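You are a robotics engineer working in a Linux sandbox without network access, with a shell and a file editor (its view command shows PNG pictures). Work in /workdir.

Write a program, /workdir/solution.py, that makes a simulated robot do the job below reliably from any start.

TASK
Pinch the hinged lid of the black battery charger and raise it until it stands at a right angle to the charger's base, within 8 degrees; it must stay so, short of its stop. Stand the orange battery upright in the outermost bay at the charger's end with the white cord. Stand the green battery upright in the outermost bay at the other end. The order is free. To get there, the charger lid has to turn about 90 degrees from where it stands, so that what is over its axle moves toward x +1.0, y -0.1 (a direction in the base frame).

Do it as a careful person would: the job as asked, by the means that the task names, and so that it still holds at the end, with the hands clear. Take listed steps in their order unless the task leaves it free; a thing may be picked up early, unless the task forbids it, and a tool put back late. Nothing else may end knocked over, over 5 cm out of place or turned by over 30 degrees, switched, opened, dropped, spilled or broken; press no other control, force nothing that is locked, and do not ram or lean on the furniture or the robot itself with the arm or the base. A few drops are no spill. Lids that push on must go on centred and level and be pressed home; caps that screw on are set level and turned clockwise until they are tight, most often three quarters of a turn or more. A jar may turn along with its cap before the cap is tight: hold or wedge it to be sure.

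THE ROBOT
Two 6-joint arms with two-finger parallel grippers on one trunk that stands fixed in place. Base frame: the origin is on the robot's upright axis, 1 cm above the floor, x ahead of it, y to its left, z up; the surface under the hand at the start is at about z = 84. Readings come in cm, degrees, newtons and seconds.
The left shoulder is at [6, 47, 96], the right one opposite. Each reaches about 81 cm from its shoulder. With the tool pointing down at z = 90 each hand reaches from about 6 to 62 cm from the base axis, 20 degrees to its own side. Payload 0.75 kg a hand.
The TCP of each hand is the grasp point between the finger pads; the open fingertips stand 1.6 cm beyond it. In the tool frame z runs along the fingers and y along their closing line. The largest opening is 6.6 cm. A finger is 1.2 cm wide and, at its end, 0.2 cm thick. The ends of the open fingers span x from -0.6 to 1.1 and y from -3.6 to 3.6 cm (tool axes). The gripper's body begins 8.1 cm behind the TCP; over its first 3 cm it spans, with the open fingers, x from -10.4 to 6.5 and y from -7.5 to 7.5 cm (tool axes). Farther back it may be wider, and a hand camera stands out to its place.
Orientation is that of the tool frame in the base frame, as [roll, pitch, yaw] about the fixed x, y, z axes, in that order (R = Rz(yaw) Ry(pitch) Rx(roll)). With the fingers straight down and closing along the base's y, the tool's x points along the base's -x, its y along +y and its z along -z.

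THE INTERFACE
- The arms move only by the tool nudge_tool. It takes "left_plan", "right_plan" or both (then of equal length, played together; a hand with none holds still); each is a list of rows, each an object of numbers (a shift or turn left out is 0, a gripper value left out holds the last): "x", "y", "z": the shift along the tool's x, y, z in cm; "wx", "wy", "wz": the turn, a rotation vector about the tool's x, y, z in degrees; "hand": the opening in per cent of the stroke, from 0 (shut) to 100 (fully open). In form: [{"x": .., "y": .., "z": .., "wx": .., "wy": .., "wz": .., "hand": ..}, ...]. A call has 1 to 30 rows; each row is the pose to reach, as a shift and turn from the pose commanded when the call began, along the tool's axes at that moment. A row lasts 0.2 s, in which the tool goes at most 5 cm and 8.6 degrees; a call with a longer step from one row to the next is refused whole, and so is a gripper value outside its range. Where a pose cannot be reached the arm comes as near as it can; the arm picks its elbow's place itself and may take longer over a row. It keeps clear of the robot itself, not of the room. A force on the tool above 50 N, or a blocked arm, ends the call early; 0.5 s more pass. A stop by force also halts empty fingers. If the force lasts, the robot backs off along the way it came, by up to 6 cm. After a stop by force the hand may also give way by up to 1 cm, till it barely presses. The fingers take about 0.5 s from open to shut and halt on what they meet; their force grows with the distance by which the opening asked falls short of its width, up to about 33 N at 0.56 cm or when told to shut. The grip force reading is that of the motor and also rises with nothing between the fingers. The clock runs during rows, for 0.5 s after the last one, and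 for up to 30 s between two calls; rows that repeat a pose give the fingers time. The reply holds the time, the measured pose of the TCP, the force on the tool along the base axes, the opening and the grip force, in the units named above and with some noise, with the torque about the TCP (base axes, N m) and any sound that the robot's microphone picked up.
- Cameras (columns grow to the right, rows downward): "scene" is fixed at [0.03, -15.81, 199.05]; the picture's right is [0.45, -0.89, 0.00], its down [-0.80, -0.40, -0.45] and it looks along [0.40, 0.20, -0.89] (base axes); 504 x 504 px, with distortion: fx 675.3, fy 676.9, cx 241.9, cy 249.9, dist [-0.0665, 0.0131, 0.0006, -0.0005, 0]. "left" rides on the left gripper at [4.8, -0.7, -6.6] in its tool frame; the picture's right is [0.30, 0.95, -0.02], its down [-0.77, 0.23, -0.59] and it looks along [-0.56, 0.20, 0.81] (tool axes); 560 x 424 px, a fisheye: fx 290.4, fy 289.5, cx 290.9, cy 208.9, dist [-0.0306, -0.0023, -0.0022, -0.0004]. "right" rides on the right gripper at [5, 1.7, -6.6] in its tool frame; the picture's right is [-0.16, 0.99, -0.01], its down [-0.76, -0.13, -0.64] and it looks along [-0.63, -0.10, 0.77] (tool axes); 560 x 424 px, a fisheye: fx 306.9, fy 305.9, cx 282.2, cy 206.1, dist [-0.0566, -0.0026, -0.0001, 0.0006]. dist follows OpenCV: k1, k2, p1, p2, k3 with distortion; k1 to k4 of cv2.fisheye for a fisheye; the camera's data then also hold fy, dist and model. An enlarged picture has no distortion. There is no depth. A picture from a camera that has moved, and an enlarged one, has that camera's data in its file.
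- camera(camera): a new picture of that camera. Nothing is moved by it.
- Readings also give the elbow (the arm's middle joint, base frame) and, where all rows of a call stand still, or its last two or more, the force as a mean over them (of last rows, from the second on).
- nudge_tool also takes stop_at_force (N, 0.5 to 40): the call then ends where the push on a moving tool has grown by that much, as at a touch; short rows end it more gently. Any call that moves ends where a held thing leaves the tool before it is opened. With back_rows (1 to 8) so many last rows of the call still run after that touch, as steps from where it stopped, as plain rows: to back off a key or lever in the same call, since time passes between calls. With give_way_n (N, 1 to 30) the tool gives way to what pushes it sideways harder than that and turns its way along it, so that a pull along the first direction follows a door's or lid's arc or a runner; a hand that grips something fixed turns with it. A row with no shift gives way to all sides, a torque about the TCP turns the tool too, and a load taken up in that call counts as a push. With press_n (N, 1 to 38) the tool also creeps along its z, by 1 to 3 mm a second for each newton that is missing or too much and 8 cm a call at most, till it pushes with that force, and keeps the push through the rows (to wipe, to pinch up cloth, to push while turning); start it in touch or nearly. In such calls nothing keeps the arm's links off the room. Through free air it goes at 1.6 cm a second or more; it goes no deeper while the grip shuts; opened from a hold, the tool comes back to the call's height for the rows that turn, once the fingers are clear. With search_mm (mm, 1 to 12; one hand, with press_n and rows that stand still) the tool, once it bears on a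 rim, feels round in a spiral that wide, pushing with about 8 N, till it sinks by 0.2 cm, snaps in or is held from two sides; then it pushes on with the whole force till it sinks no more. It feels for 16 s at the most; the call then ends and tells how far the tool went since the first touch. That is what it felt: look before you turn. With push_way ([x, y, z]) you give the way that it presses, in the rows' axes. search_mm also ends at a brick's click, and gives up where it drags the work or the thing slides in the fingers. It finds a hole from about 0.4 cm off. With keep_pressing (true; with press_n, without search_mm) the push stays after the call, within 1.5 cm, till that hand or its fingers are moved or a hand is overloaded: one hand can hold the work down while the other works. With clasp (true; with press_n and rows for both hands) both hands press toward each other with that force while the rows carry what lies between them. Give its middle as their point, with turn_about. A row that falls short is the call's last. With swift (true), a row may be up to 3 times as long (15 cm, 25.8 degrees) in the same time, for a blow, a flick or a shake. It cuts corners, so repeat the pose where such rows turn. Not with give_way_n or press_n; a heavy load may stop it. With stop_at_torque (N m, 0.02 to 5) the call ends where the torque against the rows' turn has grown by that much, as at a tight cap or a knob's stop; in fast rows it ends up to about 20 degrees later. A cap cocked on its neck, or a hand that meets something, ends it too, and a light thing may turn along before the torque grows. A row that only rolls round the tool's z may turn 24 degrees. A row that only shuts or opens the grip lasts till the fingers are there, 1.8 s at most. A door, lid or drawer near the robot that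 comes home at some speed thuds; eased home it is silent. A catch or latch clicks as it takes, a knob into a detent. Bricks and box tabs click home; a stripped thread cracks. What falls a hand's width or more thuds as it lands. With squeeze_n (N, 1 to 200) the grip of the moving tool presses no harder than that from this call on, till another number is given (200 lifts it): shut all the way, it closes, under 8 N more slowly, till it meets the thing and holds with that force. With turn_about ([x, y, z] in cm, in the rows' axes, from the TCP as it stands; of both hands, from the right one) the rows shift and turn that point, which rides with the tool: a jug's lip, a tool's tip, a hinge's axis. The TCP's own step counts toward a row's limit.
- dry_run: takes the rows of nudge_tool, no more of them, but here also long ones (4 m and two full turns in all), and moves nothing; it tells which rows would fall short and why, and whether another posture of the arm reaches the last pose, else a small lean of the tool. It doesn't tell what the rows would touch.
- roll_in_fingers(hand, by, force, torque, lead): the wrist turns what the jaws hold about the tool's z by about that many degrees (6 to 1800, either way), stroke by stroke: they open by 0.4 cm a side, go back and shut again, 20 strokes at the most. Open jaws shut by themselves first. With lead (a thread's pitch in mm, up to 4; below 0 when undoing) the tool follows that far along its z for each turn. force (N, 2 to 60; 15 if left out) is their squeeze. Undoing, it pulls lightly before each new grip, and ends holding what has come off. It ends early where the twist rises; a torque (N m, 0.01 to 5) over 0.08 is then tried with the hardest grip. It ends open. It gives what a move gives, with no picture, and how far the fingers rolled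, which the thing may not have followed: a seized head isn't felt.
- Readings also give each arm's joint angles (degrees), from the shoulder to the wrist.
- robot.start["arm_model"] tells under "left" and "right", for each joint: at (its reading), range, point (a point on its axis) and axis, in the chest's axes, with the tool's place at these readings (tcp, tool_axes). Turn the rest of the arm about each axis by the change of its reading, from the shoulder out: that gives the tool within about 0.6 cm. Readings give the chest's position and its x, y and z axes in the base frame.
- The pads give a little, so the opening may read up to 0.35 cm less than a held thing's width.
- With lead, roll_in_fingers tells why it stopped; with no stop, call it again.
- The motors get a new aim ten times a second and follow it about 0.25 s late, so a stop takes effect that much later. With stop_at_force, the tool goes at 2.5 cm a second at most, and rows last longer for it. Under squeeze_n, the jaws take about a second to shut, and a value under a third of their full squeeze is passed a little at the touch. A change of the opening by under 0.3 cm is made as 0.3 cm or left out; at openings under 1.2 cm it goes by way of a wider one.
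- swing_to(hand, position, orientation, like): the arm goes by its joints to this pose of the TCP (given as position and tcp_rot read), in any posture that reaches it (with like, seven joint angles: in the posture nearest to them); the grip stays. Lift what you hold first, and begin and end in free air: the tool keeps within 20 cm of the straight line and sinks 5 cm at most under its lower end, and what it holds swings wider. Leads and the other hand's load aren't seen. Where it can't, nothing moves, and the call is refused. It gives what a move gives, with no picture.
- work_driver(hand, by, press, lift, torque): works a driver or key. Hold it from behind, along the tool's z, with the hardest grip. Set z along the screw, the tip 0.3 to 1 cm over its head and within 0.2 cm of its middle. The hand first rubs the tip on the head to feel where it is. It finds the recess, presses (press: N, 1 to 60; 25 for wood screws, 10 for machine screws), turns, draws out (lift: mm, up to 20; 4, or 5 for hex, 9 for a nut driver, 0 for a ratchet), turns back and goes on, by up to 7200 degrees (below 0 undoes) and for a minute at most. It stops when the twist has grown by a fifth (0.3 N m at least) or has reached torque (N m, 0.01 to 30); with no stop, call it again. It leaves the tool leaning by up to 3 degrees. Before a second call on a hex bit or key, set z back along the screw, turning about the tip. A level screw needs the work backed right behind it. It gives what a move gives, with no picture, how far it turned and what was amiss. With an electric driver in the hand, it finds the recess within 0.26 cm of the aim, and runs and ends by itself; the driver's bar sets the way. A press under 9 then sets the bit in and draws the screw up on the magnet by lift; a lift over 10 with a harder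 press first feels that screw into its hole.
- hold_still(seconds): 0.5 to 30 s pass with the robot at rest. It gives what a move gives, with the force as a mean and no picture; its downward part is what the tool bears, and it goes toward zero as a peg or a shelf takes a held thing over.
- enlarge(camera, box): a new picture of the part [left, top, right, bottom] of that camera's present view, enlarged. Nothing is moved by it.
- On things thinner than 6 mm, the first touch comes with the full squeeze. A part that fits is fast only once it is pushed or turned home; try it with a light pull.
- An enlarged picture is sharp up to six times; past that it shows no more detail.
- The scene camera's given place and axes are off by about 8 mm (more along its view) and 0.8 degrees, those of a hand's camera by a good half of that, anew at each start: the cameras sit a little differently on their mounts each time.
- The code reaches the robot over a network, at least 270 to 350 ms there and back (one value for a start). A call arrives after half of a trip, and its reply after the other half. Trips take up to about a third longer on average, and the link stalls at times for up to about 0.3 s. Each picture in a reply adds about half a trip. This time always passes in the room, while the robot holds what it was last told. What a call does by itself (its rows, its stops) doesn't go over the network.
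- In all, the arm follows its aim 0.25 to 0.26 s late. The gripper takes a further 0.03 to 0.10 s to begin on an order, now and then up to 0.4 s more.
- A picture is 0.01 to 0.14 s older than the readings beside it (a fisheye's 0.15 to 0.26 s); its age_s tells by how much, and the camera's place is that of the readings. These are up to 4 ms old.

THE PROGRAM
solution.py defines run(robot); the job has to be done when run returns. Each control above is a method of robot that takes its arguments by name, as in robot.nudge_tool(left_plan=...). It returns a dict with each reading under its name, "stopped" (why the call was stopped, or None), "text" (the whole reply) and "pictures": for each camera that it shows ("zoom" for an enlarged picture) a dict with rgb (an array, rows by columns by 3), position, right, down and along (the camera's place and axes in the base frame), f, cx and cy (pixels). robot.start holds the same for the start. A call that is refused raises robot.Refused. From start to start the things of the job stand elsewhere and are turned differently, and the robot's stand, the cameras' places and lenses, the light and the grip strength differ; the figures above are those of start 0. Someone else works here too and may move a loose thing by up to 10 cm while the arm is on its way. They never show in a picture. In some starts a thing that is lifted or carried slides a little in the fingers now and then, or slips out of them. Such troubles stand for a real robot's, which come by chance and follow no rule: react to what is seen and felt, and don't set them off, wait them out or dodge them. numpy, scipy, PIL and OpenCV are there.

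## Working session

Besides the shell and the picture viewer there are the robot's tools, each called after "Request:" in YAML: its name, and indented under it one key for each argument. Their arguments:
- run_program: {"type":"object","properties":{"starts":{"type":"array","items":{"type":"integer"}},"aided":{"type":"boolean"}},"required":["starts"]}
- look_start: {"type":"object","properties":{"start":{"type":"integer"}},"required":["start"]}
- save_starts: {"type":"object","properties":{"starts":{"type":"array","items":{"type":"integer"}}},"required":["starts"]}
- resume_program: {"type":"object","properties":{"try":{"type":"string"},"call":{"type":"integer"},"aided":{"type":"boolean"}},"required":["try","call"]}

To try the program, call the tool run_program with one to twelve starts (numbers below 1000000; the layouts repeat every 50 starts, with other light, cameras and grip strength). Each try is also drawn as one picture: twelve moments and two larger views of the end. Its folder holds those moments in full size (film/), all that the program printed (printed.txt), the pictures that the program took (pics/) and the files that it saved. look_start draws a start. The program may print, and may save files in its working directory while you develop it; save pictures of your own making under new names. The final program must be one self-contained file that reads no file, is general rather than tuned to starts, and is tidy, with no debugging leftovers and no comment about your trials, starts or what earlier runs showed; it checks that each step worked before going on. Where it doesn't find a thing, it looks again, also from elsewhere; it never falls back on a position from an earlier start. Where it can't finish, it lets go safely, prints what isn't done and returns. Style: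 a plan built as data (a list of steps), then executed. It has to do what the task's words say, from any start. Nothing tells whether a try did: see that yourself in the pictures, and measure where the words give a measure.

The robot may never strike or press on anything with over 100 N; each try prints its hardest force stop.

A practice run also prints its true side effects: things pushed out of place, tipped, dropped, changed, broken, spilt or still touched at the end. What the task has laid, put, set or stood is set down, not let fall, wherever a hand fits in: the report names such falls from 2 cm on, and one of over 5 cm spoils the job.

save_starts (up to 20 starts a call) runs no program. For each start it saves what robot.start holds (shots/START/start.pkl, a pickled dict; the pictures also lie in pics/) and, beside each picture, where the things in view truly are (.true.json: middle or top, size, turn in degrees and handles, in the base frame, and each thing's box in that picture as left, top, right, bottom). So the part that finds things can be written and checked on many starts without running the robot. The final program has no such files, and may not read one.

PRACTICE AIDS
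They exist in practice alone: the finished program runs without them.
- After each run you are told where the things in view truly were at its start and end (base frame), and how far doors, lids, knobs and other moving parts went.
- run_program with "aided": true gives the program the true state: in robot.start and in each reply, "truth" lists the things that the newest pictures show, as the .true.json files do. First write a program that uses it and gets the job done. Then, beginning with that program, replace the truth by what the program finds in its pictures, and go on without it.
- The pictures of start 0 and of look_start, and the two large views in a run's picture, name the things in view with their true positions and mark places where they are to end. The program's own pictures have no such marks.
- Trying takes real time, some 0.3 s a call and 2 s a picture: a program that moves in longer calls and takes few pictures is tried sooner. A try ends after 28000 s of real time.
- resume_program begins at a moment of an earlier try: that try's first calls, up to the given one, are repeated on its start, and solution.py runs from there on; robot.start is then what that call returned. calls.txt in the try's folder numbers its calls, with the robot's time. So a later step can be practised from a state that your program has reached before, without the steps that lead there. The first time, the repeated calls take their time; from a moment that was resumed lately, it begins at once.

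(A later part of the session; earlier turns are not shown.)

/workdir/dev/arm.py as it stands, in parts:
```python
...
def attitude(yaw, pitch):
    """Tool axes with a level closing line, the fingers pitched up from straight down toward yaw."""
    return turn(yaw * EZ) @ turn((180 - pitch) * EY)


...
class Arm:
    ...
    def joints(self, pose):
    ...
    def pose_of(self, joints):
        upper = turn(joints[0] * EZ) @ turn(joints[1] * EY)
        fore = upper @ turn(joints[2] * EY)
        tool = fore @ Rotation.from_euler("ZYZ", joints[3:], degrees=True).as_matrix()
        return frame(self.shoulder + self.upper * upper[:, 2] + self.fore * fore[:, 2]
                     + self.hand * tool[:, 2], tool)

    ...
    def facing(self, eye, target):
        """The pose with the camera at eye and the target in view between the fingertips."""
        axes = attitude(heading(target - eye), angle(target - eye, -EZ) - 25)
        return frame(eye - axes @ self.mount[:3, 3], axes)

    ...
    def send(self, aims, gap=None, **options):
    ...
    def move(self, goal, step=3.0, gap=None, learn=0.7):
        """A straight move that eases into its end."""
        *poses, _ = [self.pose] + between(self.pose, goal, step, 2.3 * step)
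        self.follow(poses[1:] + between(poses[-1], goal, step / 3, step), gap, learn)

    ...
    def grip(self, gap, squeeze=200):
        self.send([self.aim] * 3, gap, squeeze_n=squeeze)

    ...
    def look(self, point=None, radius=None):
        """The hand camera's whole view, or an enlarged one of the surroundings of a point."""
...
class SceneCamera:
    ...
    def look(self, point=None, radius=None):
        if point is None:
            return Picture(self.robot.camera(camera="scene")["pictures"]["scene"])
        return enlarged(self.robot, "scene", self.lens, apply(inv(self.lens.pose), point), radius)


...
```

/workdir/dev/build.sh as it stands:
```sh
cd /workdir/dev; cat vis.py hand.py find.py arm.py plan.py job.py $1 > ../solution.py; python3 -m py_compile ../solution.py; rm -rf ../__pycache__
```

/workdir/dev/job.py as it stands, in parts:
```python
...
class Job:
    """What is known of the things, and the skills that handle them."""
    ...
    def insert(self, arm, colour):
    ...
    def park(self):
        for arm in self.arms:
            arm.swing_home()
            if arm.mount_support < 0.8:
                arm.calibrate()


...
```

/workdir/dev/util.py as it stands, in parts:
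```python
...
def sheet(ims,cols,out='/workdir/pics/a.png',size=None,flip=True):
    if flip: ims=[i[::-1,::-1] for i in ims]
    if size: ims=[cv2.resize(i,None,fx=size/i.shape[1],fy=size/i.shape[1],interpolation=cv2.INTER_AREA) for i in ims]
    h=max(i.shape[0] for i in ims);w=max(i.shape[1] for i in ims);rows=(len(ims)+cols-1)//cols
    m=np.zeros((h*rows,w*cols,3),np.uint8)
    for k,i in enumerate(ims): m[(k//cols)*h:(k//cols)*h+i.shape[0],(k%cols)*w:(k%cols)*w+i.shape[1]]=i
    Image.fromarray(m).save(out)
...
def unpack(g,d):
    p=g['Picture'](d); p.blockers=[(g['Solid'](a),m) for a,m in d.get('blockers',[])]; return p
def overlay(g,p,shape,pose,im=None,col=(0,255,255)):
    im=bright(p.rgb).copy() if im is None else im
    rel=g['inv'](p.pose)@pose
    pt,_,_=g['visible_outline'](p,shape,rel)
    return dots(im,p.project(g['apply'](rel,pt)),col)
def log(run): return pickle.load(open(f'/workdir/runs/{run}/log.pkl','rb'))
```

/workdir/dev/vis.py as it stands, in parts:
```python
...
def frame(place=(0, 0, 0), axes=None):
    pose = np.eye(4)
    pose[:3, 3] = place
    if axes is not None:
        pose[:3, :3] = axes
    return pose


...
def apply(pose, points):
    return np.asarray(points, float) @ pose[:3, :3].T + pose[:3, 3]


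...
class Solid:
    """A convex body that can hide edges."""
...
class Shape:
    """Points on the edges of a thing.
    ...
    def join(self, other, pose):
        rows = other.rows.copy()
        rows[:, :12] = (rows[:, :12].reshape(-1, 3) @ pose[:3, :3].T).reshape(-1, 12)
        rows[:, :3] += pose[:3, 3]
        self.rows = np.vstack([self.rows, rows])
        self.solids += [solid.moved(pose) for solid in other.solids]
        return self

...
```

```bash
cd /workdir; cut -c1-230 runs/009_start1/trace.txt | head -n 125
```

```text
   fit#0 n76 [ 0.35  0.12 -0.3 ] [-0.  -0.   0.2] sup 0.91
   fit#1 n76 [ 0.71  0.33 -0.62] [ 0.1 -0.1 -0.3] sup 0.92
   fit#2 n1452 [0.   0.87 0.1 ] [ 0.8 -0.4 -4.5] sup 0.32
   fit#3 n1452 [ 0.23  0.08 -0.99] [ 0.7 -3.1  1.1] sup 0.66
   fit#4 n1452 [ 1.65  1.25 -0.51] [ 1.  -0.   0.4] sup 0.66
   fit#5 n1452 [2.04 0.14 0.1 ] [-0.7 -0.8 -1.5] sup 0.61
   fit#6 n108 [-0.   -0.02 -0.1 ] [ 1.  -0.2  0. ] sup 0.22
   fit#7 n108 [-0.04  0.11  0.04] [-4. -2.  0.] sup 0.23
SURVEY t 12.1 [46.42  3.7  85.  ] yaw 4.2 lid -0.0 set() cord -1 [(array([-1.47, -0.83,  0.24]), array([ 0.9, -0.7,  0. ])), (array([-1.23, -0.99, -0.04]), array([-1.6,  0.1, -0.9]))]
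   fit#8 n108 [ 0.05  0.   -0.13] [ 0.1 -1.3 -0. ] sup 0.68
   fit#9 n108 [-0.43 -0.05  0.63] [ 1.3  0.  -0. ] sup 0.45
   fit#10 n108 [-0.54  0.04 -0.62] [0.5 0.1 0. ] sup 0.40
FOUND orange (array([ -6.49, -18.32,  -0.13]), array([0., 0., 1.]))
   fit#11 n108 [-0.01 -0.01 -0.09] [ 0.5  0.3 -0. ] sup 0.62
   fit#12 n108 [-0.37  0.09 -0.53] [ 3.  0. -0.] sup 0.35
   fit#13 n108 [-0.34 -0.15  0.47] [3.3 0.5 0. ] sup 0.40
FOUND green (array([-11.24,  11.76,  -0.09]), array([0., 0., 1.]))
   fit#14 n1452 [-1.79 -0.78 -0.38] [ 0.6  1.3 -2.6] sup 0.54
   fit#15 n1452 [-0.18 -0.08  0.28] [-1.  -0.  -0.4] sup 0.52
   fit#16 n1452 [-0.27  0.11 -0.07] [-0.4 -1.8 -1. ] sup 0.57
   fit#17 n1452 [-0.04  0.09 -0.01] [-0.1 -0.4  0. ] sup 0.49
   fit#18 n1452 [ 2.36  2.35 -0.09] [ 2.6 -1.4  1.4] sup 0.59
   fit#19 n1452 [ 1.34 -1.37  0.03] [-1.7 -1.1 -1.9] sup 0.60
   fit#20 n108 [-0.05 -0.01 -0.09] [ 1.4 -1.9 -0. ] sup 0.15
   fit#21 n108 [-0.03  0.06  0.76] [-2.4 -0.6  0. ] sup 0.18
SURVEY t 88.7 [46.42  3.7  85.  ] yaw 4.2 lid 90.9 set() cord -1 [(array([-1.84, -1.  ,  0.18]), array([ 0.9, -1.2, -0.7])), (array([-0.95, -1.2 ,  0.06]), array([-2.1,  0.8, -1. ]))]
   fit#22 n108 [ 0.05  0.01 -0.1 ] [ 0.1 -0.5 -0. ] sup 0.66
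   fit#23 n108 [-0.47 -0.06  0.62] [ 1.8 -0.2 -0. ] sup 0.44
   fit#24 n108 [-0.45  0.03 -0.72] [1.8 0.4 0. ] sup 0.41
FOUND orange (array([ -6.6, -18.4,  -0.1]), array([0., 0., 1.]))
   fit#25 n108 [-0.13  0.13 -0.16] [-0.7  0.4 -0. ] sup 0.63
   fit#26 n108 [-0.01  0.01  0.03] [-0.6  1.  -0. ] sup 0.75
   fit#27 n108 [-0.03 -0.01  0.06] [-0.4  0.6 -0. ] sup 0.78
PICKED right 1.26 [44. 26. 98. -7. 25.  9.]
   fit#28 n1168 [-0.19  0.19  0.07] [ 1.  -0.3  0.9] sup 0.62
   fit#29 n1168 [-1.6  -0.49 -0.69] [ 0.4  1.9 -1.9] sup 0.57
   fit#30 n108 [-0.04 -0.06  0.08] [-0.3  0.5 -0. ] sup 0.59
 MEASURE t 120.1 orange h 1.19 miss [65.12 18.34] mm tilt 1.7 held [ 0.22 -0.02  0.64] [-0.51 -0.   -0.86] 1.26 [('charger l', 90.2, None), ('rechargea', [35.3, 15.2, 87.3], 0), ('rechargea', [41.2, -0.8, 91.4], 1), ('battery c', 
   fit#31 n1168 [-0.   -0.1  -0.08] [-0.9  0.5  0.1] sup 0.33
   fit#32 n1168 [-0.01 -0.1  -0.07] [-1.1  0.7 -0. ] sup 0.34
   fit#33 n1168 [-0.01 -0.09 -0.06] [-1.4  0.7 -0.1] sup 0.33
   fit#34 n1452 [1.62 1.2  0.89] [ 1.  -2.1  1.4] sup 0.57
   fit#35 n1452 [ 0.32 -0.71 -0.41] [-1.3  0.4 -1. ] sup 0.60
   fit#36 n108 [-0.04 -0.01 -0.22] [ 0.6 -1.9 -0. ] sup 0.20
   fit#37 n108 [-0.01  0.04 -0.2 ] [-1.5 -1.1  0. ] sup 0.18
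SURVEY t 151.8 [46.42  3.7  85.  ] yaw 4.2 lid 90.8 set() cord -1 [(array([-1.74, -0.96,  0.14]), array([ 1. , -1.3, -0.7])), (array([-1.  , -1.26,  0.03]), array([-2.2,  0.5, -1.2]))]
   fit#38 n108 [-0.15 -0.1   0.01] [-3.8  2.8  0. ] sup 0.54
   fit#39 n108 [ 0.2   0.02 -0.15] [ 1.9 -0.1 -0. ] sup 0.50
   fit#40 n108 [ 0.16 -0.07  0.12] [ 1.4 -0.2  0. ] sup 0.47
FOUND orange (array([ 0.73, -0.37,  0.01]), array([0., 0., 1.]))
   fit#41 n108 [-2.65 -2.46  2.98] [ 0.   0.8 -0. ] sup 0.78
   fit#42 n108 [-0.08  0.02  0.06] [ 0.2  0.4 -0. ] sup 0.78
   fit#43 n108 [-0.06 -0.06 -0.04] [ 0.2  0.2 -0. ] sup 0.80
PICKED right 1.22 [ 57.  48.  59. -25.  42.  39.]
   fit#44 n1168 [-0.38  0.34  0.11] [ 0.4 -1.7  1.2] sup 0.60
   fit#45 n1168 [-1.48 -0.56 -0.55] [-0.   1.9 -1.8] sup 0.56
   fit#46 n108 [0.08 0.01 0.1 ] [ 1.2 -0.5 -0. ] sup 0.61
 MEASURE t 181.4 orange h 1.61 miss [61.22 17.77] mm tilt 1.5 held [ 0.08 -0.03  0.71] [-0.6  -0.01 -0.8 ] 1.22 [('charger l', 90.2, None), ('rechargea', [35.3, 15.2, 87.3], 0), ('rechargea', [41.5, -0.7, 91.8], 1), ('battery c', 
   fit#47 n1168 [ 0.06 -0.09  0.01] [-0.3  1.5 -0.1] sup 0.38
   fit#48 n1168 [ 0.06 -0.09  0.01] [-0.3  1.7 -0.1] sup 0.39
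   fit#49 n1168 [ 0.06 -0.09  0.01] [-0.3  1.7 -0.1] sup 0.39
   fit#50 n1452 [1.58 1.16 0.7 ] [ 1.  -2.   1.2] sup 0.56
   fit#51 n1452 [ 0.25 -0.85 -0.52] [-0.5  1.3 -1.2] sup 0.58
   fit#52 n108 [-0.03 -0.04  0.15] [ 2.3 -1.8 -0. ] sup 0.14
   fit#53 n108 [-0.03  0.06  0.33] [-1.5 -2.   0. ] sup 0.21
SURVEY t 212.7 [46.42  3.7  85.  ] yaw 4.2 lid 90.7 set() cord -1 [(array([-1.83, -0.99,  0.17]), array([ 0.8, -1.3, -0.7])), (array([-0.94, -1.14,  0.12]), array([-2.1,  0.9, -1.2]))]
   fit#54 n108 [-0.33 -0.13  0.16] [-0.4 -4.4  0. ] sup 0.53
   fit#55 n108 [-0.54  0.34 -0.77] [-3.1  0.8  0. ] sup 0.41
FOUND orange (array([-1.76,  7.02,  1.17]), array([0.98, 0.21, 0.  ]))
   fit#56 n108 [-1.95 -2.44 -4.3 ] [-4.5  0.8  0. ] sup 0.73
   fit#57 n108 [-0.23  0.02 -0.08] [-0.4  0.3  0. ] sup 0.82
   fit#58 n108 [-0.19 -0.11 -0.19] [ 0.7 -0.5 -0. ] sup 0.57
   fit#59 n1452 [0.08 0.06 0.12] [ 0.2 -0.1 -0. ] sup 0.61
   fit#60 n1452 [0.09 0.01 0.03] [ 0.1  0.3 -0.3] sup 0.57
   fit#61 n108 [-0.04 -0.02 -0.1 ] [ 1.3 -1.8 -0. ] sup 0.16
   fit#62 n108 [-0.    0.03  0.55] [-1.   0.1  0. ] sup 0.17
SURVEY t 258.7 [46.42  3.7  85.  ] yaw 4.2 lid 90.5 set() cord -1 [(array([-1.89, -1.01,  0.03]), array([ 0.9, -1.3, -0.8])), (array([-1.06, -1.23,  0.  ]), array([-2. ,  0.6, -1.5]))]
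   fit#63 n108 [-0.04  0.01 -0.12] [ 0.7 -0.1 -0. ] sup 0.65
   fit#64 n108 [-0.31 -0.07 -0.5 ] [-1.   0.6  0. ] sup 0.33
   fit#65 n108 [-0.26  0.11  0.46] [-1.7 -0.1 -0. ] sup 0.37
FOUND green (array([-11.39,  11.83,  -0.12]), array([0., 0., 1.]))
   fit#66 n108 [-0.74 -0.54 -0.15] [-0.7 -0.1  0. ] sup 0.62
   fit#67 n108 [ 0.   -0.02 -0.05] [0.4 0.9 0. ] sup 0.62
   fit#68 n108 [-0.06 -0.04 -0.01] [-0.8  1.3 -0. ] sup 0.61
PICKED left 1.22 [-48.  19. 109.   1.  24.   1.]
   fit#69 n1168 [-0.71 -0.33 -0.09] [-0.3 -2.5 -0.5] sup 0.70
   fit#70 n1168 [-0.99 -0.46 -0.82] [-1.3  0.1  1.2] sup 0.58
   fit#71 n108 [-0.14  0.09 -0.1 ] [ 0.1 -0.8 -0. ] sup 0.54
 MEASURE t 289.8 green h 1.39 miss [ 61.35 -11.14] mm tilt 2.1 held [ 0.39 -0.05  0.76] [-0.49 -0.01 -0.87] 1.22 [('charger l', 90.1, None), ('rechargea', [41.1, 9.0, 91.6], 1), ('rechargea', [45.0, 7.9, 88.5], 90), ('battery c', 
   fit#72 n1168 [-0.07 -0.1   0.03] [-0.6  0.4 -0.3] sup 0.56
   fit#73 n1168 [-0.14  0.36  0.09] [0.3 0.7 1.1] sup 0.55
   fit#74 n108 [0.02 0.03 0.03] [ 0.2  0.8 -0. ] sup 0.61
 MEASURE t 297.6 green h 1.03 miss [18.86  2.41] mm tilt 0.5 held [ 0.38 -0.02  0.72] [-0.5  -0.   -0.86] 1.22 [('charger l', 90.1, None), ('rechargea', [45.3, 7.7, 91.3], 1), ('rechargea', [46.1, 6.5, 88.5], 90), ('battery c', [4
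  slide [-0.02  0.08 -0.35] want [0.04 0.31 0.06] got [ 0.1   0.27  0.15  0.22 -0.39 -0.04]
  slide [-0.15  0.   -0.1 ] want [-0.11 -0.04  0.21] got [-0.2   0.01  0.46  0.36 -0.31 -0.67]
   fit#75 n1168 [-0.05 -0.05  0.07] [0.4 0.6 0.3] sup 0.35
   fit#76 n1168 [-0.04 -0.05  0.05] [0.4 1.2 0.3] sup 0.35
   fit#77 n1168 [-0.04 -0.06  0.04] [0.4 1.5 0.3] sup 0.35
   fit#78 n1452 [ 0.38  0.8  -0.45] [0.9 1.9 0.7] sup 0.60
   fit#79 n1452 [ 1.55 -0.78  0.93] [-0.  -1.4 -2.3] sup 0.55
   fit#80 n108 [-0.01  0.02 -0.3 ] [-0.6 -0.7  0. ] sup 0.17
   fit#81 n108 [ 0.01 -0.1  -0.1 ] [-0.5  1.  -0. ] sup 0.65
SURVEY t 328.6 [46.42  3.7  85.  ] yaw 4.2 lid 90.2 {'green'} cord -1 [(array([-1.83, -0.98,  0.03]), array([ 0.9, -1.1, -0.9])), (array([-0.93, -1.25, -0.09]), array([-2.1,  0.4, -1.6]))]
```

```bash
cd /workdir && grep -v 'fit#' runs/009_start2/trace.txt | cut -c1-130
```

```text
SURVEY t 12.9 [49.47  4.67 85.  ] yaw -1.3 lid -0.0 set() cord -1 [(array([0.84, 1.29, 0.39]), array([-1.2,  0.9, -1.7])), (array(
FOUND orange (array([-12.  , -15.99,  -0.16]), array([0., 0., 1.]))
FOUND green (array([-14.08,  15.58,  -0.12]), array([0., 0., 1.]))
SURVEY t 98.8 [49.47  4.67 85.  ] yaw -1.3 lid 89.6 set() cord -1 [(array([0.62, 2.43, 0.4 ]), array([-0.2,  1. , -0.1])), (array(
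FOUND orange (array([-13.24, -15.06,  -0.  ]), array([0., 0., 1.]))
PICKED left 1.26 [-64.  55.  52.   1.  34.  -2.]
 MEASURE t 130.5 orange h 1.16 miss [ 69.8  -12.22] mm tilt 1.0 held [0.38 0.03 0.56] [-0.62 -0.   -0.78] 1.26 [('charger l', 85.3
 MEASURE t 138.4 orange h 0.98 miss [20.43  2.57] mm tilt 2.1 held [0.37 0.04 0.61] [-0.62 -0.03 -0.78] 1.26 [('charger l', 85.3, 
  slide [-0.01 -0.   -0.22] want [-0.01  0.22 -0.05] got [ 0.05  0.07  0.03 -0.12 -0.1   0.05]
  slide [-0.04 -0.01 -0.14] want [-0.03  0.12  0.01] got [-0.09  0.28 -0.1   0.11 -0.08  0.06]
  slide [-0.02  0.08 -0.1 ] want [ 0.04 -0.02  0.16] got [ 0.1   0.01  0.59 -0.26  0.01  0.12]
  slide [ 0.14 -0.16  0.27] want [-0.    0.03 -0.43] got [ 0.02 -0.07 -0.43  0.06  0.01  0.06]
  slide [-0.05 -0.02 -0.1 ] want [-0.04  0.09  0.  ] got [ 0.01 -0.    0.   -0.08 -0.   -0.  ]
  slide [-0.04 -0.02 -0.1 ] want [-0.04  0.09  0.  ] got [0. 0. 0. 0. 0. 0.]
 MEASURE t 152.6 orange h 0.42 miss [0.84 1.49] mm tilt 1.8 held [ 0.39 -0.02  0.62] [-0.63 -0.01 -0.78] 1.26 [('charger l', 85.3,
  slide [ 0.08  0.16 -0.07] want [ 0.15 -0.03  0.14] got [ 0.19  0.03  0.58 -0.36 -0.22  0.28]
  slide [ 0.13 -0.09  0.34] want [ 0.03 -0.13 -0.27] got [ 0.   -0.   -0.59  0.63  0.59 -0.83]
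  slide [-0.02 -0.11  0.04] want [-0.08  0.06 -0.15] got [-0.33  0.05 -0.12 -0.07  0.08  0.11]
  slide [0.25 0.17 0.02] want [ 0.26  0.04 -0.09] got [ 0.21 -0.01 -0.06 -0.16  0.08  0.36]
  slide [ 0.09  0.03 -0.02] want [ 0.08  0.08 -0.1 ] got [ 0.01 -0.05  0.15  0.32 -0.71 -0.46]
  slide [-0.09  0.11 -0.1 ] want [ 0.   -0.12  0.32] got [ 0.07 -0.02 -0.08 -0.19  0.5   0.28]
 MEASURE t 165.1 orange h 0.43 miss [-0.22 -0.06] mm tilt 2.2 held [0.39 0.   0.62] [-0.62 -0.   -0.78] 1.26 [('charger l', 85.3, 
  slide [-0.09  0.1  -1.13] want [0.   1.01 0.  ] got [-0.    1.02  0.75  0.14 -0.27 -0.3 ]
 MEASURE t 171.8 orange h -1.25 miss [-4.29  5.56] mm tilt 3.2 held [ 0.16 -0.03  0.91] [-0.56  0.   -0.83] 1.26 [('charger l', 85
SURVEY t 187.7 [49.47  4.67 85.  ] yaw -1.3 lid 86.6 {'orange'} cord -1 [(array([-0.48,  1.24,  0.08]), array([-1.5,  0.7, -2.8]))
FOUND green (array([-15.42,  16.05,  -0.03]), array([0., 0., 1.]))
PICKED left 1.26 [-41.  13. 117. -20.  21.  31.]
 MEASURE t 221.0 green h 1.54 miss [ 62.97 -16.81] mm tilt 2.6 held [0.26 0.06 0.6 ] [-0.53 -0.   -0.85] 1.26 [('charger l', 86.5,
 MEASURE t 228.6 green h 0.93 miss [19.51 -0.97] mm tilt 0.3 held [0.25 0.05 0.63] [-0.52 -0.01 -0.85] 1.26 [('charger l', 86.5, N
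  slide [-0.01 -0.13 -0.15] want [-0.1   0.3  -0.22] got [-0.13  0.27 -0.15 -0.14 -0.01  0.25]
  slide [ 0.05  0.03 -0.1 ] want [ 0.06  0.14 -0.07] got [ 0.06  0.26 -0.17  0.04  0.11  0.1 ]
 MEASURE t 236.7 green h 0.36 miss [-1.27 -0.33] mm tilt 0.6 held [0.28 0.03 0.65] [-0.51 -0.02 -0.86] 1.26 [('charger l', 86.5, N
  slide [-0.13 -0.03 -0.01] want [-0.11 -0.1   0.16] got [-0.3  -0.    0.05  0.29  0.14 -0.65]
  slide [0.11 0.1  0.05] want [ 0.14 -0.05 -0.01] got [ 0.01 -0.    0.03 -0.01  0.08  0.19]
  slide [0.13 0.06 0.08] want [ 0.13 -0.02 -0.1 ] got [ 0.23  0.05 -0.36 -0.34  0.24  0.45]
  slide [-0.05  0.02 -0.08] want [-0.02  0.01  0.09] got [ 0.   -0.04  0.08 -0.17 -0.14  0.14]
  slide [-0.03  0.06 -0.09] want [0.02 0.   0.12] got [ 0.07  0.02  0.17 -0.19  0.02  0.05]
 MEASURE t 247.4 green h 0.27 miss [ 0.88 -0.17] mm tilt 0.5 held [0.3  0.04 0.63] [-0.51 -0.01 -0.86] 1.22 [('charger l', 86.5, N
  slide [ 0.1  -0.02  0.08] want [ 0.04  0.03 -0.17] got [ 0.13 -0.   -0.01  0.08  0.21 -0.12]
  slide [ 0.05 -0.19  0.11] want [-0.1   0.11 -0.32] got [-0.02  0.03 -0.47  0.21 -0.07 -0.11]
  slide [-0.17 -0.03 -0.1 ] want [-0.14 -0.04  0.2 ] got [-0.14  0.12 -0.02 -0.02  0.1  -0.09]
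  slide [-0.05  0.06 -0.06] want [ 0.01 -0.04  0.14] got [-0.13 -0.03  0.43  0.21 -0.01 -0.34]
  slide [ 0.18 -0.04  0.2 ] want [ 0.09 -0.01 -0.28] got [ 0.05 -0.01 -0.14 -0.3  -0.03  0.35]
  slide [0.12 0.04 0.08] want [ 0.11 -0.   -0.11] got [ 0.09  0.1  -0.5  -0.08  0.11  0.13]
 MEASURE t 259.8 green h 0.51 miss [-1.2   1.39] mm tilt 0.6 held [0.29 0.06 0.63] [-0.51 -0.01 -0.86] 1.22 [('charger l', 86.5, N
  slide [-0.13  0.15 -0.1 ] want [ 0.02 -0.17  0.41] got [ 0.09  0.03  0.25 -0.14  0.04  0.27]
  slide [-0.07  0.01  0.04] want [-0.04 -0.12  0.13] got [-0.01 -0.    0.11  0.03  0.09 -0.02]
  slide [ 0.   -0.06  0.13] want [-0.04 -0.09 -0.05] got [-0.12 -0.05  0.13  0.43 -0.5  -0.35]
  slide [-0.08  0.03  0.08] want [-0.03 -0.21  0.21] got [-0.02  0.07  0.17  0.04  0.06 -0.04]
  slide [ 0.01 -0.05  0.28] want [-0.02 -0.27 -0.01] got [-0.02 -0.06  0.12  0.04  0.13 -0.05]
  slide [ 0.11 -0.11  0.33] want [-0.01 -0.17 -0.23] got [-0.01  0.04 -0.51 -0.23  0.17  0.07]
 MEASURE t 272.2 green h 0.30 miss [0.07 1.13] mm tilt 0.5 held [0.3  0.05 0.63] [-0.51 -0.01 -0.86] 1.22 [('charger l', 86.5, Non
  slide [0.01 0.11 0.05] want [ 0.08 -0.15  0.16] got [ 0.16 -0.07  0.67 -0.35 -0.69  0.6 ]
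  slide [ 0.02 -0.03  0.31] want [-0.01 -0.32  0.03] got [-0.01 -0.04 -0.02  0.03  0.17 -0.03]
  slide [ 0.05 -0.05  0.28] want [-0.   -0.22 -0.08] got [-0.01 -0.22 -0.06  0.6   0.35 -0.74]
  slide [ 0.02 -0.2   0.08] want [-0.13  0.12 -0.3 ] got [ 0.05  0.18 -0.42 -0.48  0.47  0.74]
  slide [ 0.04 -0.12  0.06] want [-0.06  0.1  -0.24] got [-0.04  0.03 -0.01  0.07 -0.32 -0.17]
  slide [-0.03 -0.03  0.02] want [-0.04 -0.03  0.02] got [-0.    0.07  0.02 -0.   -0.09  0.01]
 MEASURE t 284.8 green h 0.05 miss [-0.34  0.07] mm tilt 1.0 held [0.39 0.06 0.81] [-0.52 -0.   -0.86] 1.22 [('charger l', 86.5, N
  slide [-0.08  0.07 -0.75] want [-0.    0.72  0.  ] got [-0.07  1.02 -0.26  0.11  0.03 -0.12]
 MEASURE t 290.8 green h -0.89 miss [-0.53  0.52] mm tilt 3.5 held [0.38 0.08 0.85] [-0.54  0.01 -0.84] 1.22 [('charger l', 86.5, 
SURVEY t 306.7 [49.47  4.67 85.  ] yaw -1.3 lid 86.6 {'orange', 'green'} cord -1 [(array([-0.32,  1.22,  0.53]), array([-1.2,  1.5
```

```bash
cd /workdir && cat > dev/show.py <<'EOF'
import sys; sys.path.insert(0,'/workdir/dev')
from util import *
g={};exec(''.join(open(f'/workdir/dev/{n}.py').read() for n in('vis','hand','find','arm','plan','job')),g); globals().update({k:v for k,v in g.items() if not k.startswith('__')})
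def entry(e):
    sh=Shape();sh.rows=e['rows'].astype(float);sh.solids=[Solid(p) for p in e['solids']]
    return sh,[unpack(g,dict(d,rgb=cv2.imdecode(d['jpg'],1))) for d in e['pics']]
if __name__=='__main__':
    ims=[]
    for arg in sys.argv[3:]:
        run,ks=arg.split(':');L=log(run)
        for k in ks.split(','):
            e=L[int(k)];sh,ps=entry(e)
            for p in ps: ims.append(overlay(g,p,sh,e['pose']))
    sheet(ims,int(sys.argv[1]),size=int(sys.argv[2]))
EOF
python3 dev/show.py 3 560 009_start1:28,31,75,74,56
cat > dev/e7.py <<'EOF'
import pickle
def run(robot):
    job=Job(robot);job.park();a=job.arms[1];w=job.arms[0]
    a.move(frame((42,-2,102),attitude(50,32)));a.move(frame((44,0,100),attitude(50,32)),1);a.grip(0,20)
    w.move(w.facing(np.array([34,14,104]),np.array([44,0,99])))
    L=[]
    def go(tag,dq,rows=2,pic=False):
        aim=a.pose_of(a.joints(a.aim)+dq);a.send([aim]*rows)
        im=w.look(np.array([44,0,99]),5) if pic else None
        L.append((tag,a.joints(aim),a.readings['right_joint angles'],a.joints(a.read_pose),aim,a.read_pose,im and (im.rgb,im.focal,im.pose)))
    E=np.eye(6)
    for i in range(3):go('hold',0*E[0])
    for i in range(10):go('q2+',.1*E[1],pic=True)
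    for i in range(8):go('q1+',.05*E[0],pic=True)
    for i in range(16):go('q1-',-.05*E[0])
    for i in range(8):go('q3-',-.1*E[2])
    for i in range(14):go('q3+',.1*E[2])
    for i in range(8):go('jump',(-2,2)[i%2]*E[1],pic=True)
    for i in range(6):go('jump8',(-2,2)[i%2]*E[1],8)
    pickle.dump(L,open('log.pkl','wb'));print(a.readings['text'])
EOF
sh dev/build.sh e7.py
```

```text
(no output)
```

View /workdir/pics/a.png

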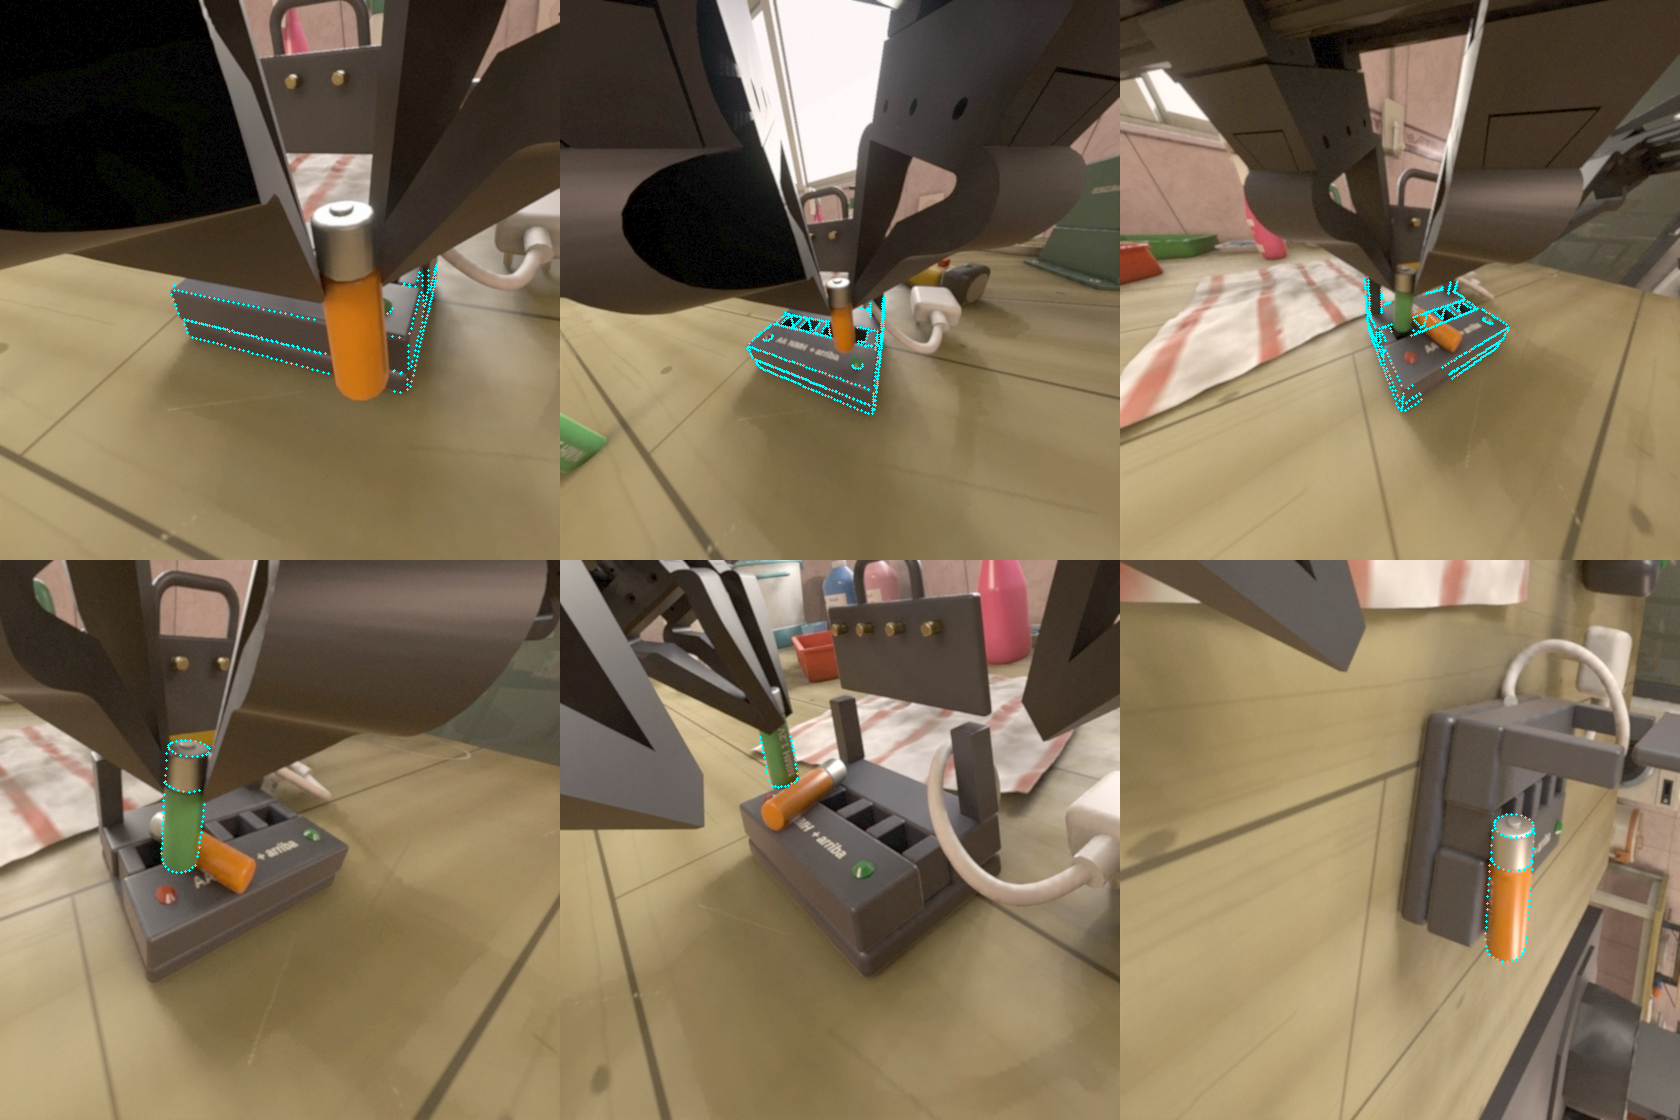

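Request:
run_program:
  starts: [1]
  aided: true

```text
start 1: the program ran to its end; ended at 126 s after 107 calls; force stops 0; side effects: none; picture: runs/010_start1/film.png
truly, at the start (base frame, cm): charger lid middle [48.1, 4.4, 92.0], turned to -0.0 degrees (shut 0.0, open 100.0); rechargeable battery middle [35.3, 15.2, 87.3], turned 2.0 degrees; first charger bay top [46.9, 7.9, 86.0], turned -86.0 degrees; rechargeable battery middle [42.0, -14.4, 87.3], turned 69.0 degrees; fourth charger bay top [47.4, 0.7, 86.0], turned -86.0 degrees; battery charger middle [47.2, 4.3, 88.2], turned -86.0 degrees; battery charger cord middle [50.6, -0.1, 88.1]; battery charger plug middle [53.7, -5.3, 87.0], turned -86.0 degrees; torch switch middle [62.9, -7.7, 89.6], slid to 0.0 (shut 0.0, open 0.8); linen napkin middle [66.2, 18.7, 84.9], its own corners [[51.6, 29.3, 84.9], [55.7, 4.0, 84.9], [80.8, 8.3, 84.9], [76.6, 33.1, 84.9]], 98% lying open; torch crank middle [65.4, -2.3, 91.3], turned to 0.0 degrees (shut 0.0, open 360.0); dynamo torch middle [64.9, -5.7, 87.3], turned -135.0 degrees
truly, at the end (base frame, cm): charger lid middle [48.1, 4.4, 92.0], turned to -0.0 degrees (shut 0.0, open 100.0); rechargeable battery middle [35.3, 15.2, 87.3], turned 2.0 degrees; first charger bay top [46.9, 7.9, 86.0], turned -86.0 degrees; rechargeable battery middle [42.0, -14.4, 87.3], turned 69.0 degrees; fourth charger bay top [47.4, 0.7, 86.0], turned -86.0 degrees; battery charger cord middle [50.6, -0.1, 88.1]; battery charger middle [47.2, 4.3, 88.2], turned -86.0 degrees; battery charger plug middle [53.7, -5.3, 87.0], turned -86.0 degrees; torch switch middle [62.9, -7.7, 89.6], slid to 0.0 (shut 0.0, open 0.8); torch crank middle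 [65.4, -2.3, 91.3], turned to 0.0 degrees (shut 0.0, open 360.0); dynamo torch middle [64.9, -5.7, 87.3], turned -135.0 degrees; linen napkin middle [66.2, 18.7, 84.9], its own corners [[51.6, 29.3, 84.9], [55.7, 4.0, 84.9], [80.8, 8.3, 84.9], [76.6, 33.1, 84.9]], 98% lying open; soap flaker crank middle [65.1, -32.6, 94.6], turned to 0.0 degrees (shut 0.0, open 360.0); rechargeable battery middle [84.1, -10.2, 87.3], turned -86.0 degrees; rechargeable battery middle [85.0, -7.1, 87.3], turned -86.0 degrees; flake drawer middle [72.8, -32.0, 87.5], slid to 0.0 (shut 0.0, open 8.0)
truly, parts that move: charger lid turns from 0 (shut) to 100 (open) degrees: -0 at the start, -0 to -0 on the way, -0 at the end; torch switch slides from 0 (shut) to 8 (open) mm: 0 at the start, 0 to 0 on the way, 0 at the end; torch crank turns from 0 (shut) to 360 (open) degrees: 0 at the start, 0 to 0 on the way, 0 at the end; soap flaker crank turns from 0 (shut) to 360 (open) degrees: 0 at the start, 0 to 0 on the way, 0 at the end; flake drawer slides from 0 (shut) to 80 (open) mm: 0 at the start, 0 to 0 on the way, 0 at the end; grater drum turns from 0 (shut) to 360 (open) degrees: 0 at the start, 0 to 0 on the way, 0 at the end
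t: 125.4
left_position: [39.62, 7.89, 103.18]
left_tcp_rot: [-180.0, 48.8, 125.4]
left_wrist_force: [-8.0, 8.4, -0.3]
left_mean force: [-7.65, 8.4, -0.44]
left_ft_torque: [0.28, 0.17, -0.11]
left_finger_gap: 6.6
left_gripper_force: 0.1
left_joint angles: [47.2, 4.1, 0.0, 103.7, 13.6, 24.3, -17.3]
left_elbow: [11.5, 41.1, 125.51]
right_position: [44.5, -0.46, 98.52]
right_tcp_rot: [-179.8, 30.3, -130.5]
right_wrist_force: [-4.2, -5.8, 2.6]
right_mean force: [-4.8, -5.75, 1.57]
right_ft_torque: [-0.26, 0.3, -0.03]
right_finger_gap: 0.0
right_gripper_force: 0.0
right_joint angles: [50.6, 30.8, 0.0, 64.8, -0.9, 54.1, 1.5]
right_elbow: [19.01, -31.2, 118.71]
right joints allow a turn about the tool's z of: [170.0, -170.0]
chest position: [0.0, 0.02, 95.99]
chest axes: [[1.0, 0.0, 0.0], [0.0, 1.0, 0.0], [0.0, 0.0, 1.0]]
```

```bash
cd /workdir && cat > dev/an7.py <<'EOF'
import sys; sys.path.insert(0,'/workdir/dev')
from show import *
L=log('010_start1');prev=None;pim=None
for tag,qa,qj,qr,aim,rp,im in L:
    qj=np.delete(qj,2);tip=apply(rp,[0,0,0]);s=''
    if im:
        gr=cv2.cvtColor(im[0],cv2.COLOR_RGB2GRAY).astype('f4')
        if pim is not None and prev[3]:
            W=np.eye(2,3,dtype='f4');m=cv2.dilate(np.uint8(cv2.GaussianBlur(gr,(0,0),2)<60),np.ones((9,9)));m[:200]=0;m[400:]=0
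            try: s=cv2.findTransformECC(pim,gr,W,cv2.MOTION_TRANSLATION,(3,100,1e-6),m,5)[1][:,2]*18/im[1][0]*10
            except Exception as e: s='x'
        pim=gr
    if prev is not None: print('%-5s'%tag,'joint',(qj-prev[0]).round(1),'pose',(qr-prev[1]).round(1),'mm',((tip-prev[2])*10).round(1),s)
    prev=qj,qr,tip,im is not None
EOF
python3 dev/an7.py | sed 's/  */ /g'
```

```text
hold joint [0. 0. 0. 0. 0. 0.] pose [0. 0. 0. 0. 0. 0.] mm [0. 0. 0.] 
hold joint [0. 0. 0. 0. 0. 0.] pose [0. 0. 0. 0. 0. 0.] mm [0. 0. 0.] 
q2+ joint [0. 0.1 0. 0.1 0.1 0. ] pose [-0. 0.1 -0. 0.1 0.1 -0.1] mm [-0.2 -0.1 -1.2] 
q2+ joint [0. 0. 0. 0. 0. 0.] pose [ 0. 0. 0. -0. -0. 0.] mm [ 0. 0. -0.1] [ 0. -0.01]
q2+ joint [0. 0. 0. 0. 0. 0.] pose [0. 0. 0. 0. 0. 0.] mm [0. 0. 0.] [ 0. -0.01]
q2+ joint [0. 0. 0. 0. 0. 0.] pose [ 0. -0.1 0.1 -0. -0.2 0. ] mm [0. 0. 0.1] [0.06 0.03]
q2+ joint [ 0. 0. 0. 0. -0.2 0. ] pose [ 0. 0. -0.1 -0. -0. 0. ] mm [0.3 0.4 0.3] [0.28 0.14]
q2+ joint [ 0. 0.3 0. -0.1 0.2 0.3] pose [ 0. 0.4 -0. -0.1 0.2 0.3] mm [-0.1 -0.3 -4.5] [-1.29 -0.46]
q2+ joint [ 0. 0.1 0. -0.1 0.1 0.1] pose [-0. 0.1 0. -0.1 -0. 0. ] mm [ 0.4 -0.4 -1. ] [0.15 0.03]
q2+ joint [ 0. 0. 0. 0. -0.1 0. ] pose [-0. 0.1 -0.1 0. 0.1 -0. ] mm [0.2 0.2 0.1] [0.11 0.09]
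q2+ joint [0. 0.3 0. 0. 0. 0. ] pose [ 0. 0.2 0.1 0.1 -0.2 0.1] mm [-0.1 0.2 -3. ] [-0.28 -0.39]
q2+ joint [0. 0.1 0. 0. 0. 0. ] pose [-0. 0.1 -0. 0. 0. -0. ] mm [ 0.1 0. -0.9] [-0.1 -0.2]
q1+ joint [0. 0. 0. 0. 0. 0.] pose [0. 0. 0. 0. 0. 0.] mm [0. 0. 0.] [ 0. -0.]
q1+ joint [0. 0. 0. 0. 0. 0.] pose [0. 0. 0. 0. 0. 0.] mm [0. 0. 0.] [ 0. -0.01]
q1+ joint [0. 0. 0. 0. 0. 0.] pose [0. 0. 0. 0. 0. 0.] mm [0. 0. 0.] [ 0. -0.]
q1+ joint [0. 0. 0. 0. 0. 0.] pose [0. 0. 0. 0. 0. 0.] mm [0. 0. 0.] [ 0. -0.01]
q1+ joint [0. 0. 0. 0. 0. 0.1] pose [ 0.1 0. -0. -0. -0. 0.1] mm [-0.4 0.4 -0.1] [-0.07 -0.13]
q1+ joint [0. 0. 0. 0. 0. 0.] pose [0. 0. 0. 0. 0. 0.] mm [0. 0. 0.] [ 0. -0.]
q1+ joint [ 0.1 0. 0. 0. -0.1 -0.2] pose [ 0.1 -0.1 0.1 -0. -0.1 -0.1] mm [-0.4 0.3 0.2] [0.01 0. ]
q1+ joint [ 0. 0. -0.1 0. 0. 0. ] pose [ 0. 0. -0. -0. 0. 0.1] mm [-0.3 0.3 0. ] [-0.06 -0.1 ]
q1- joint [0. 0. 0. 0. 0. 0.] pose [0. 0. 0. 0. 0. 0.] mm [0. 0. 0.] 
q1- joint [ 0. 0. 0.1 0. 0. -0.1] pose [-0. -0. 0. 0.1 -0. -0.1] mm [0. 0. 0.] 
q1- joint [0. 0. 0. 0. 0. 0.] pose [0. 0. 0. 0. 0. 0.] mm [0. 0. 0.] 
q1- joint [ 0. 0. 0. 0. 0. -0.1] pose [-0. -0. 0. 0. -0. -0.2] mm [0. 0. 0.] 
q1- joint [0. 0. 0. 0. 0. 0.] pose [0. 0. 0. 0. 0. 0.] mm [0. 0. 0.] 
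q1- joint [ 0. 0. -0.1 0. 0.2 0.1] pose [-0. 0.1 -0.1 0.1 0.2 0. ] mm [-0.2 -0.1 -0.7] 
q1- joint [ 0. 0.1 -0.1 0. 0.1 0.1] pose [ 0. 0.1 -0.1 -0.2 0.1 0.3] mm [ 0. 0.1 -0.4] 
q1- joint [0. 0. 0. 0. 0. 0.] pose [0. 0. 0. 0. 0. 0.] mm [0. 0. 0.] 
q1- joint [0. 0. 0. 0. 0. 0.] pose [-0.1 0. -0. 0. 0. -0.1] mm [ 0.4 -0.3 0. ] 
q1- joint [-0.1 0. 0. 0. 0. 0. ] pose [-0.1 -0.1 0.1 -0. -0. 0. ] mm [ 0.5 -0.8 0. ] 
q1- joint [-0.1 0. 0.1 0. 0. -0.1] pose [-0.1 0.1 -0.1 0.1 0. -0.1] mm [ 0.9 -0.3 -0.1] 
q1- joint [0. 0. 0. 0. 0. 0.] pose [0. 0. 0. 0. 0. 0.] mm [0. 0. 0.] 
q1- joint [-0.1 0. 0. 0. 0. -0.1] pose [-0.1 -0. 0.1 0. -0. -0.2] mm [ 0.9 -0.9 0. ] 
q1- joint [-0.1 0. 0. 0.1 0. -0.2] pose [-0.1 -0. -0. 0. 0. -0. ] mm [ 0.8 -0.7 0.2] 
q1- joint [0. 0. 0. 0. 0. 0.] pose [0. 0. 0. 0. 0. 0.] mm [0. 0. 0.] 
q1- joint [ 0. 0. -0.1 -0.3 0. 0.4] pose [-0. -0. 0.1 -0.2 -0. 0.3] mm [ 0.8 -0.8 -0.2] 
q3- joint [-0.1 0. 0.1 0.2 0. -0.1] pose [-0. 0. -0. 0.2 0. -0. ] mm [-0.3 0.3 0. ] 
q3- joint [0. 0. 0. 0. 0. 0.] pose [0. 0. 0. 0. 0. 0.] mm [0. 0. 0.] 
q3- joint [ 0. 0. -0.1 0. 0. 0. ] pose [0. 0. 0. 0. 0. 0.] mm [0. 0. 0.] 
q3- joint [ 0. 0.1 -0.4 0. 0.1 0. ] pose [ 0. 0. -0.4 -0. 0.1 0. ] mm [0.5 1.1 2.6] 
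q3- joint [ 0. 0.1 -0.4 0. 0.2 0. ] pose [-0. 0.2 -0.4 0. 0.3 -0. ] mm [0.7 0.5 0.7] 
q3- joint [ 0. 0.2 -0.4 0.1 0.3 0. ] pose [-0. 0.2 -0.5 0. 0.3 -0.1] mm [0.8 0.4 1. ] 
q3- joint [ 0. 0. 0.5 0. -0.9 0. ] pose [-0. -0.1 0.7 -0. -1. 0. ] mm [ 0.5 0.4 -2. ] 
q3- joint [0. 0. 0. 0. 0. 0.] pose [0. 0. 0. 0. 0. 0.] mm [0. 0. 0.] 
q3+ joint [0. 0. 0. 0. 0. 0.] pose [0. 0. 0. 0. 0. 0.] mm [0. 0. 0.] 
q3+ joint [ 0. 0. 0. -0.1 0. 0. ] pose [-0. -0. 0. 0. -0. -0.] mm [ 0.1 -0.1 0. ] 
q3+ joint [0. 0. 0. 0. 0. 0.] pose [0. 0. 0. 0. 0. 0.] mm [0. 0. 0.] 
q3+ joint [0. 0. 0.2 0. 0. 0. ] pose [-0. 0.1 -0. 0.1 0.1 -0.1] mm [-0.2 -0.1 -1.1] 
q3+ joint [ 0. 0. 0.3 0. -0.1 0. ] pose [ 0. -0. 0.3 -0.1 -0.1 0.1] mm [-0.4 -0.7 -2.1] 
q3+ joint [0. 0. 0. 0. 0. 0.] pose [0. 0. 0. 0. 0. 0.] mm [0. 0. 0.] 
q3+ joint [ 0. 0. 0.1 -0.1 0. 0. ] pose [ 0. -0. 0.2 -0. -0. 0. ] mm [-0.4 -0.3 -0.8] 
q3+ joint [ 0. 0. 0.3 0. -0.2 0. ] pose [-0. -0.1 0.4 -0. -0.1 -0.1] mm [-0.3 -1. -1.8] 
q3+ joint [0. 0. 0. 0. 0. 0.] pose [0. 0. 0. 0. 0. 0.] mm [0. 0. 0.] 
q3+ joint [0. 0. 0.1 0. 0. 0. ] pose [ 0. -0. 0.1 -0. -0.1 0. ] mm [-0.1 -0.1 -0.3] 
q3+ joint [ 0. 0. 0. 0. 0.6 -0.1] pose [ 0.1 0.1 -0.2 -0.1 0.7 0.2] mm [-1.1 -0.7 -1.2] 
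q3+ joint [0. 0. 0. 0. 0. 0.1] pose [0. 0. 0. 0. 0. 0.] mm [0. 0. 0.] 
q3+ joint [ 0. 0. 0. 0. 0. -0.1] pose [ 0. -0. 0. -0. -0. 0.] mm [-0.1 0. 0. ] 
q3+ joint [ 0. 0. 0. 0. -0.1 0. ] pose [-0. -0. 0.1 -0. -0.2 0. ] mm [ 0.1 0.1 -0.1] 
jump joint [ 0. -0.2 0.2 0.3 -0.1 -0.1] pose [-0.1 -0.1 0.1 0.3 0. -0.2] mm [-0.5 -0.1 0.5] 
jump joint [ 0. -0.1 0.1 0. 0. 0. ] pose [-0. -0.2 0.3 -0.1 -0.2 -0.1] mm [-0.2 -0.8 -0.2] [-0.44 -0.22]
jump joint [ 0. 0. 0. -0.1 0.1 0. ] pose [-0. 0. -0. 0. 0.1 -0. ] mm [-0.1 -0.2 -0.1] [-0.11 -0.08]
jump joint [0. 0. 0. 0. 0.1 0. ] pose [-0. 0. -0. 0. 0.1 -0. ] mm [-0.1 -0.2 -0.2] [-0.21 -0.05]
jump joint [ 0. 0. -0.1 0. 0.2 0. ] pose [-0. 0. -0.1 0. 0.2 -0. ] mm [-0.1 -0.2 0.5] [0.33 0.34]
jump joint [ 0. -0.1 0.2 -0.1 -0.4 0. ] pose [-0. -0.1 0.1 -0.1 -0.4 -0. ] mm [0.7 0.5 0.9] [0.18 0.09]
jump joint [ 0. 0. -0.1 0.1 0.2 0. ] pose [-0. -0. -0.1 0.1 0.3 -0.1] mm [-0.5 -0.3 0.2] [-0.34 -0.06]
jump joint [ 0. 0. 0. 0. 0.1 -0.1] pose [ 0. -0. -0. -0.1 0. 0.1] mm [ 0.1 -0.1 0.1] [0.09 0. ]
jump8 joint [ 0. 0. -0.2 0. 0. 0.3] pose [ 0. 0. -0.1 0. 0. 0.2] mm [0. 0.5 0.8] 
jump8 joint [ 0. 0. 0.1 0. -0.4 0. ] pose [-0. -0.1 0.2 -0. -0.4 -0. ] mm [0.5 0.4 0. ] 
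jump8 joint [0. 0. 0.1 0. 0.2 0. ] pose [-0. 0. -0. 0. 0.2 -0. ] mm [-0.3 -0.4 -0.3] 
jump8 joint [ 0. 0. 0.1 0. -0.3 0. ] pose [ 0. -0.1 0.3 -0.1 -0.4 0.1] mm [ 0.3 0.1 -0.6] 
jump8 joint [ 0. 0. -0.1 0. 0.3 0. ] pose [-0. -0. -0.1 0.1 0.3 -0.1] mm [-0.4 -0.4 0.4] 
jump8 joint [-0.1 0. -0.1 -0.1 0.1 0. ] pose [-0. 0. -0.1 -0.1 0.2 0.1] mm [ 0.2 -0.3 0.1] 
```

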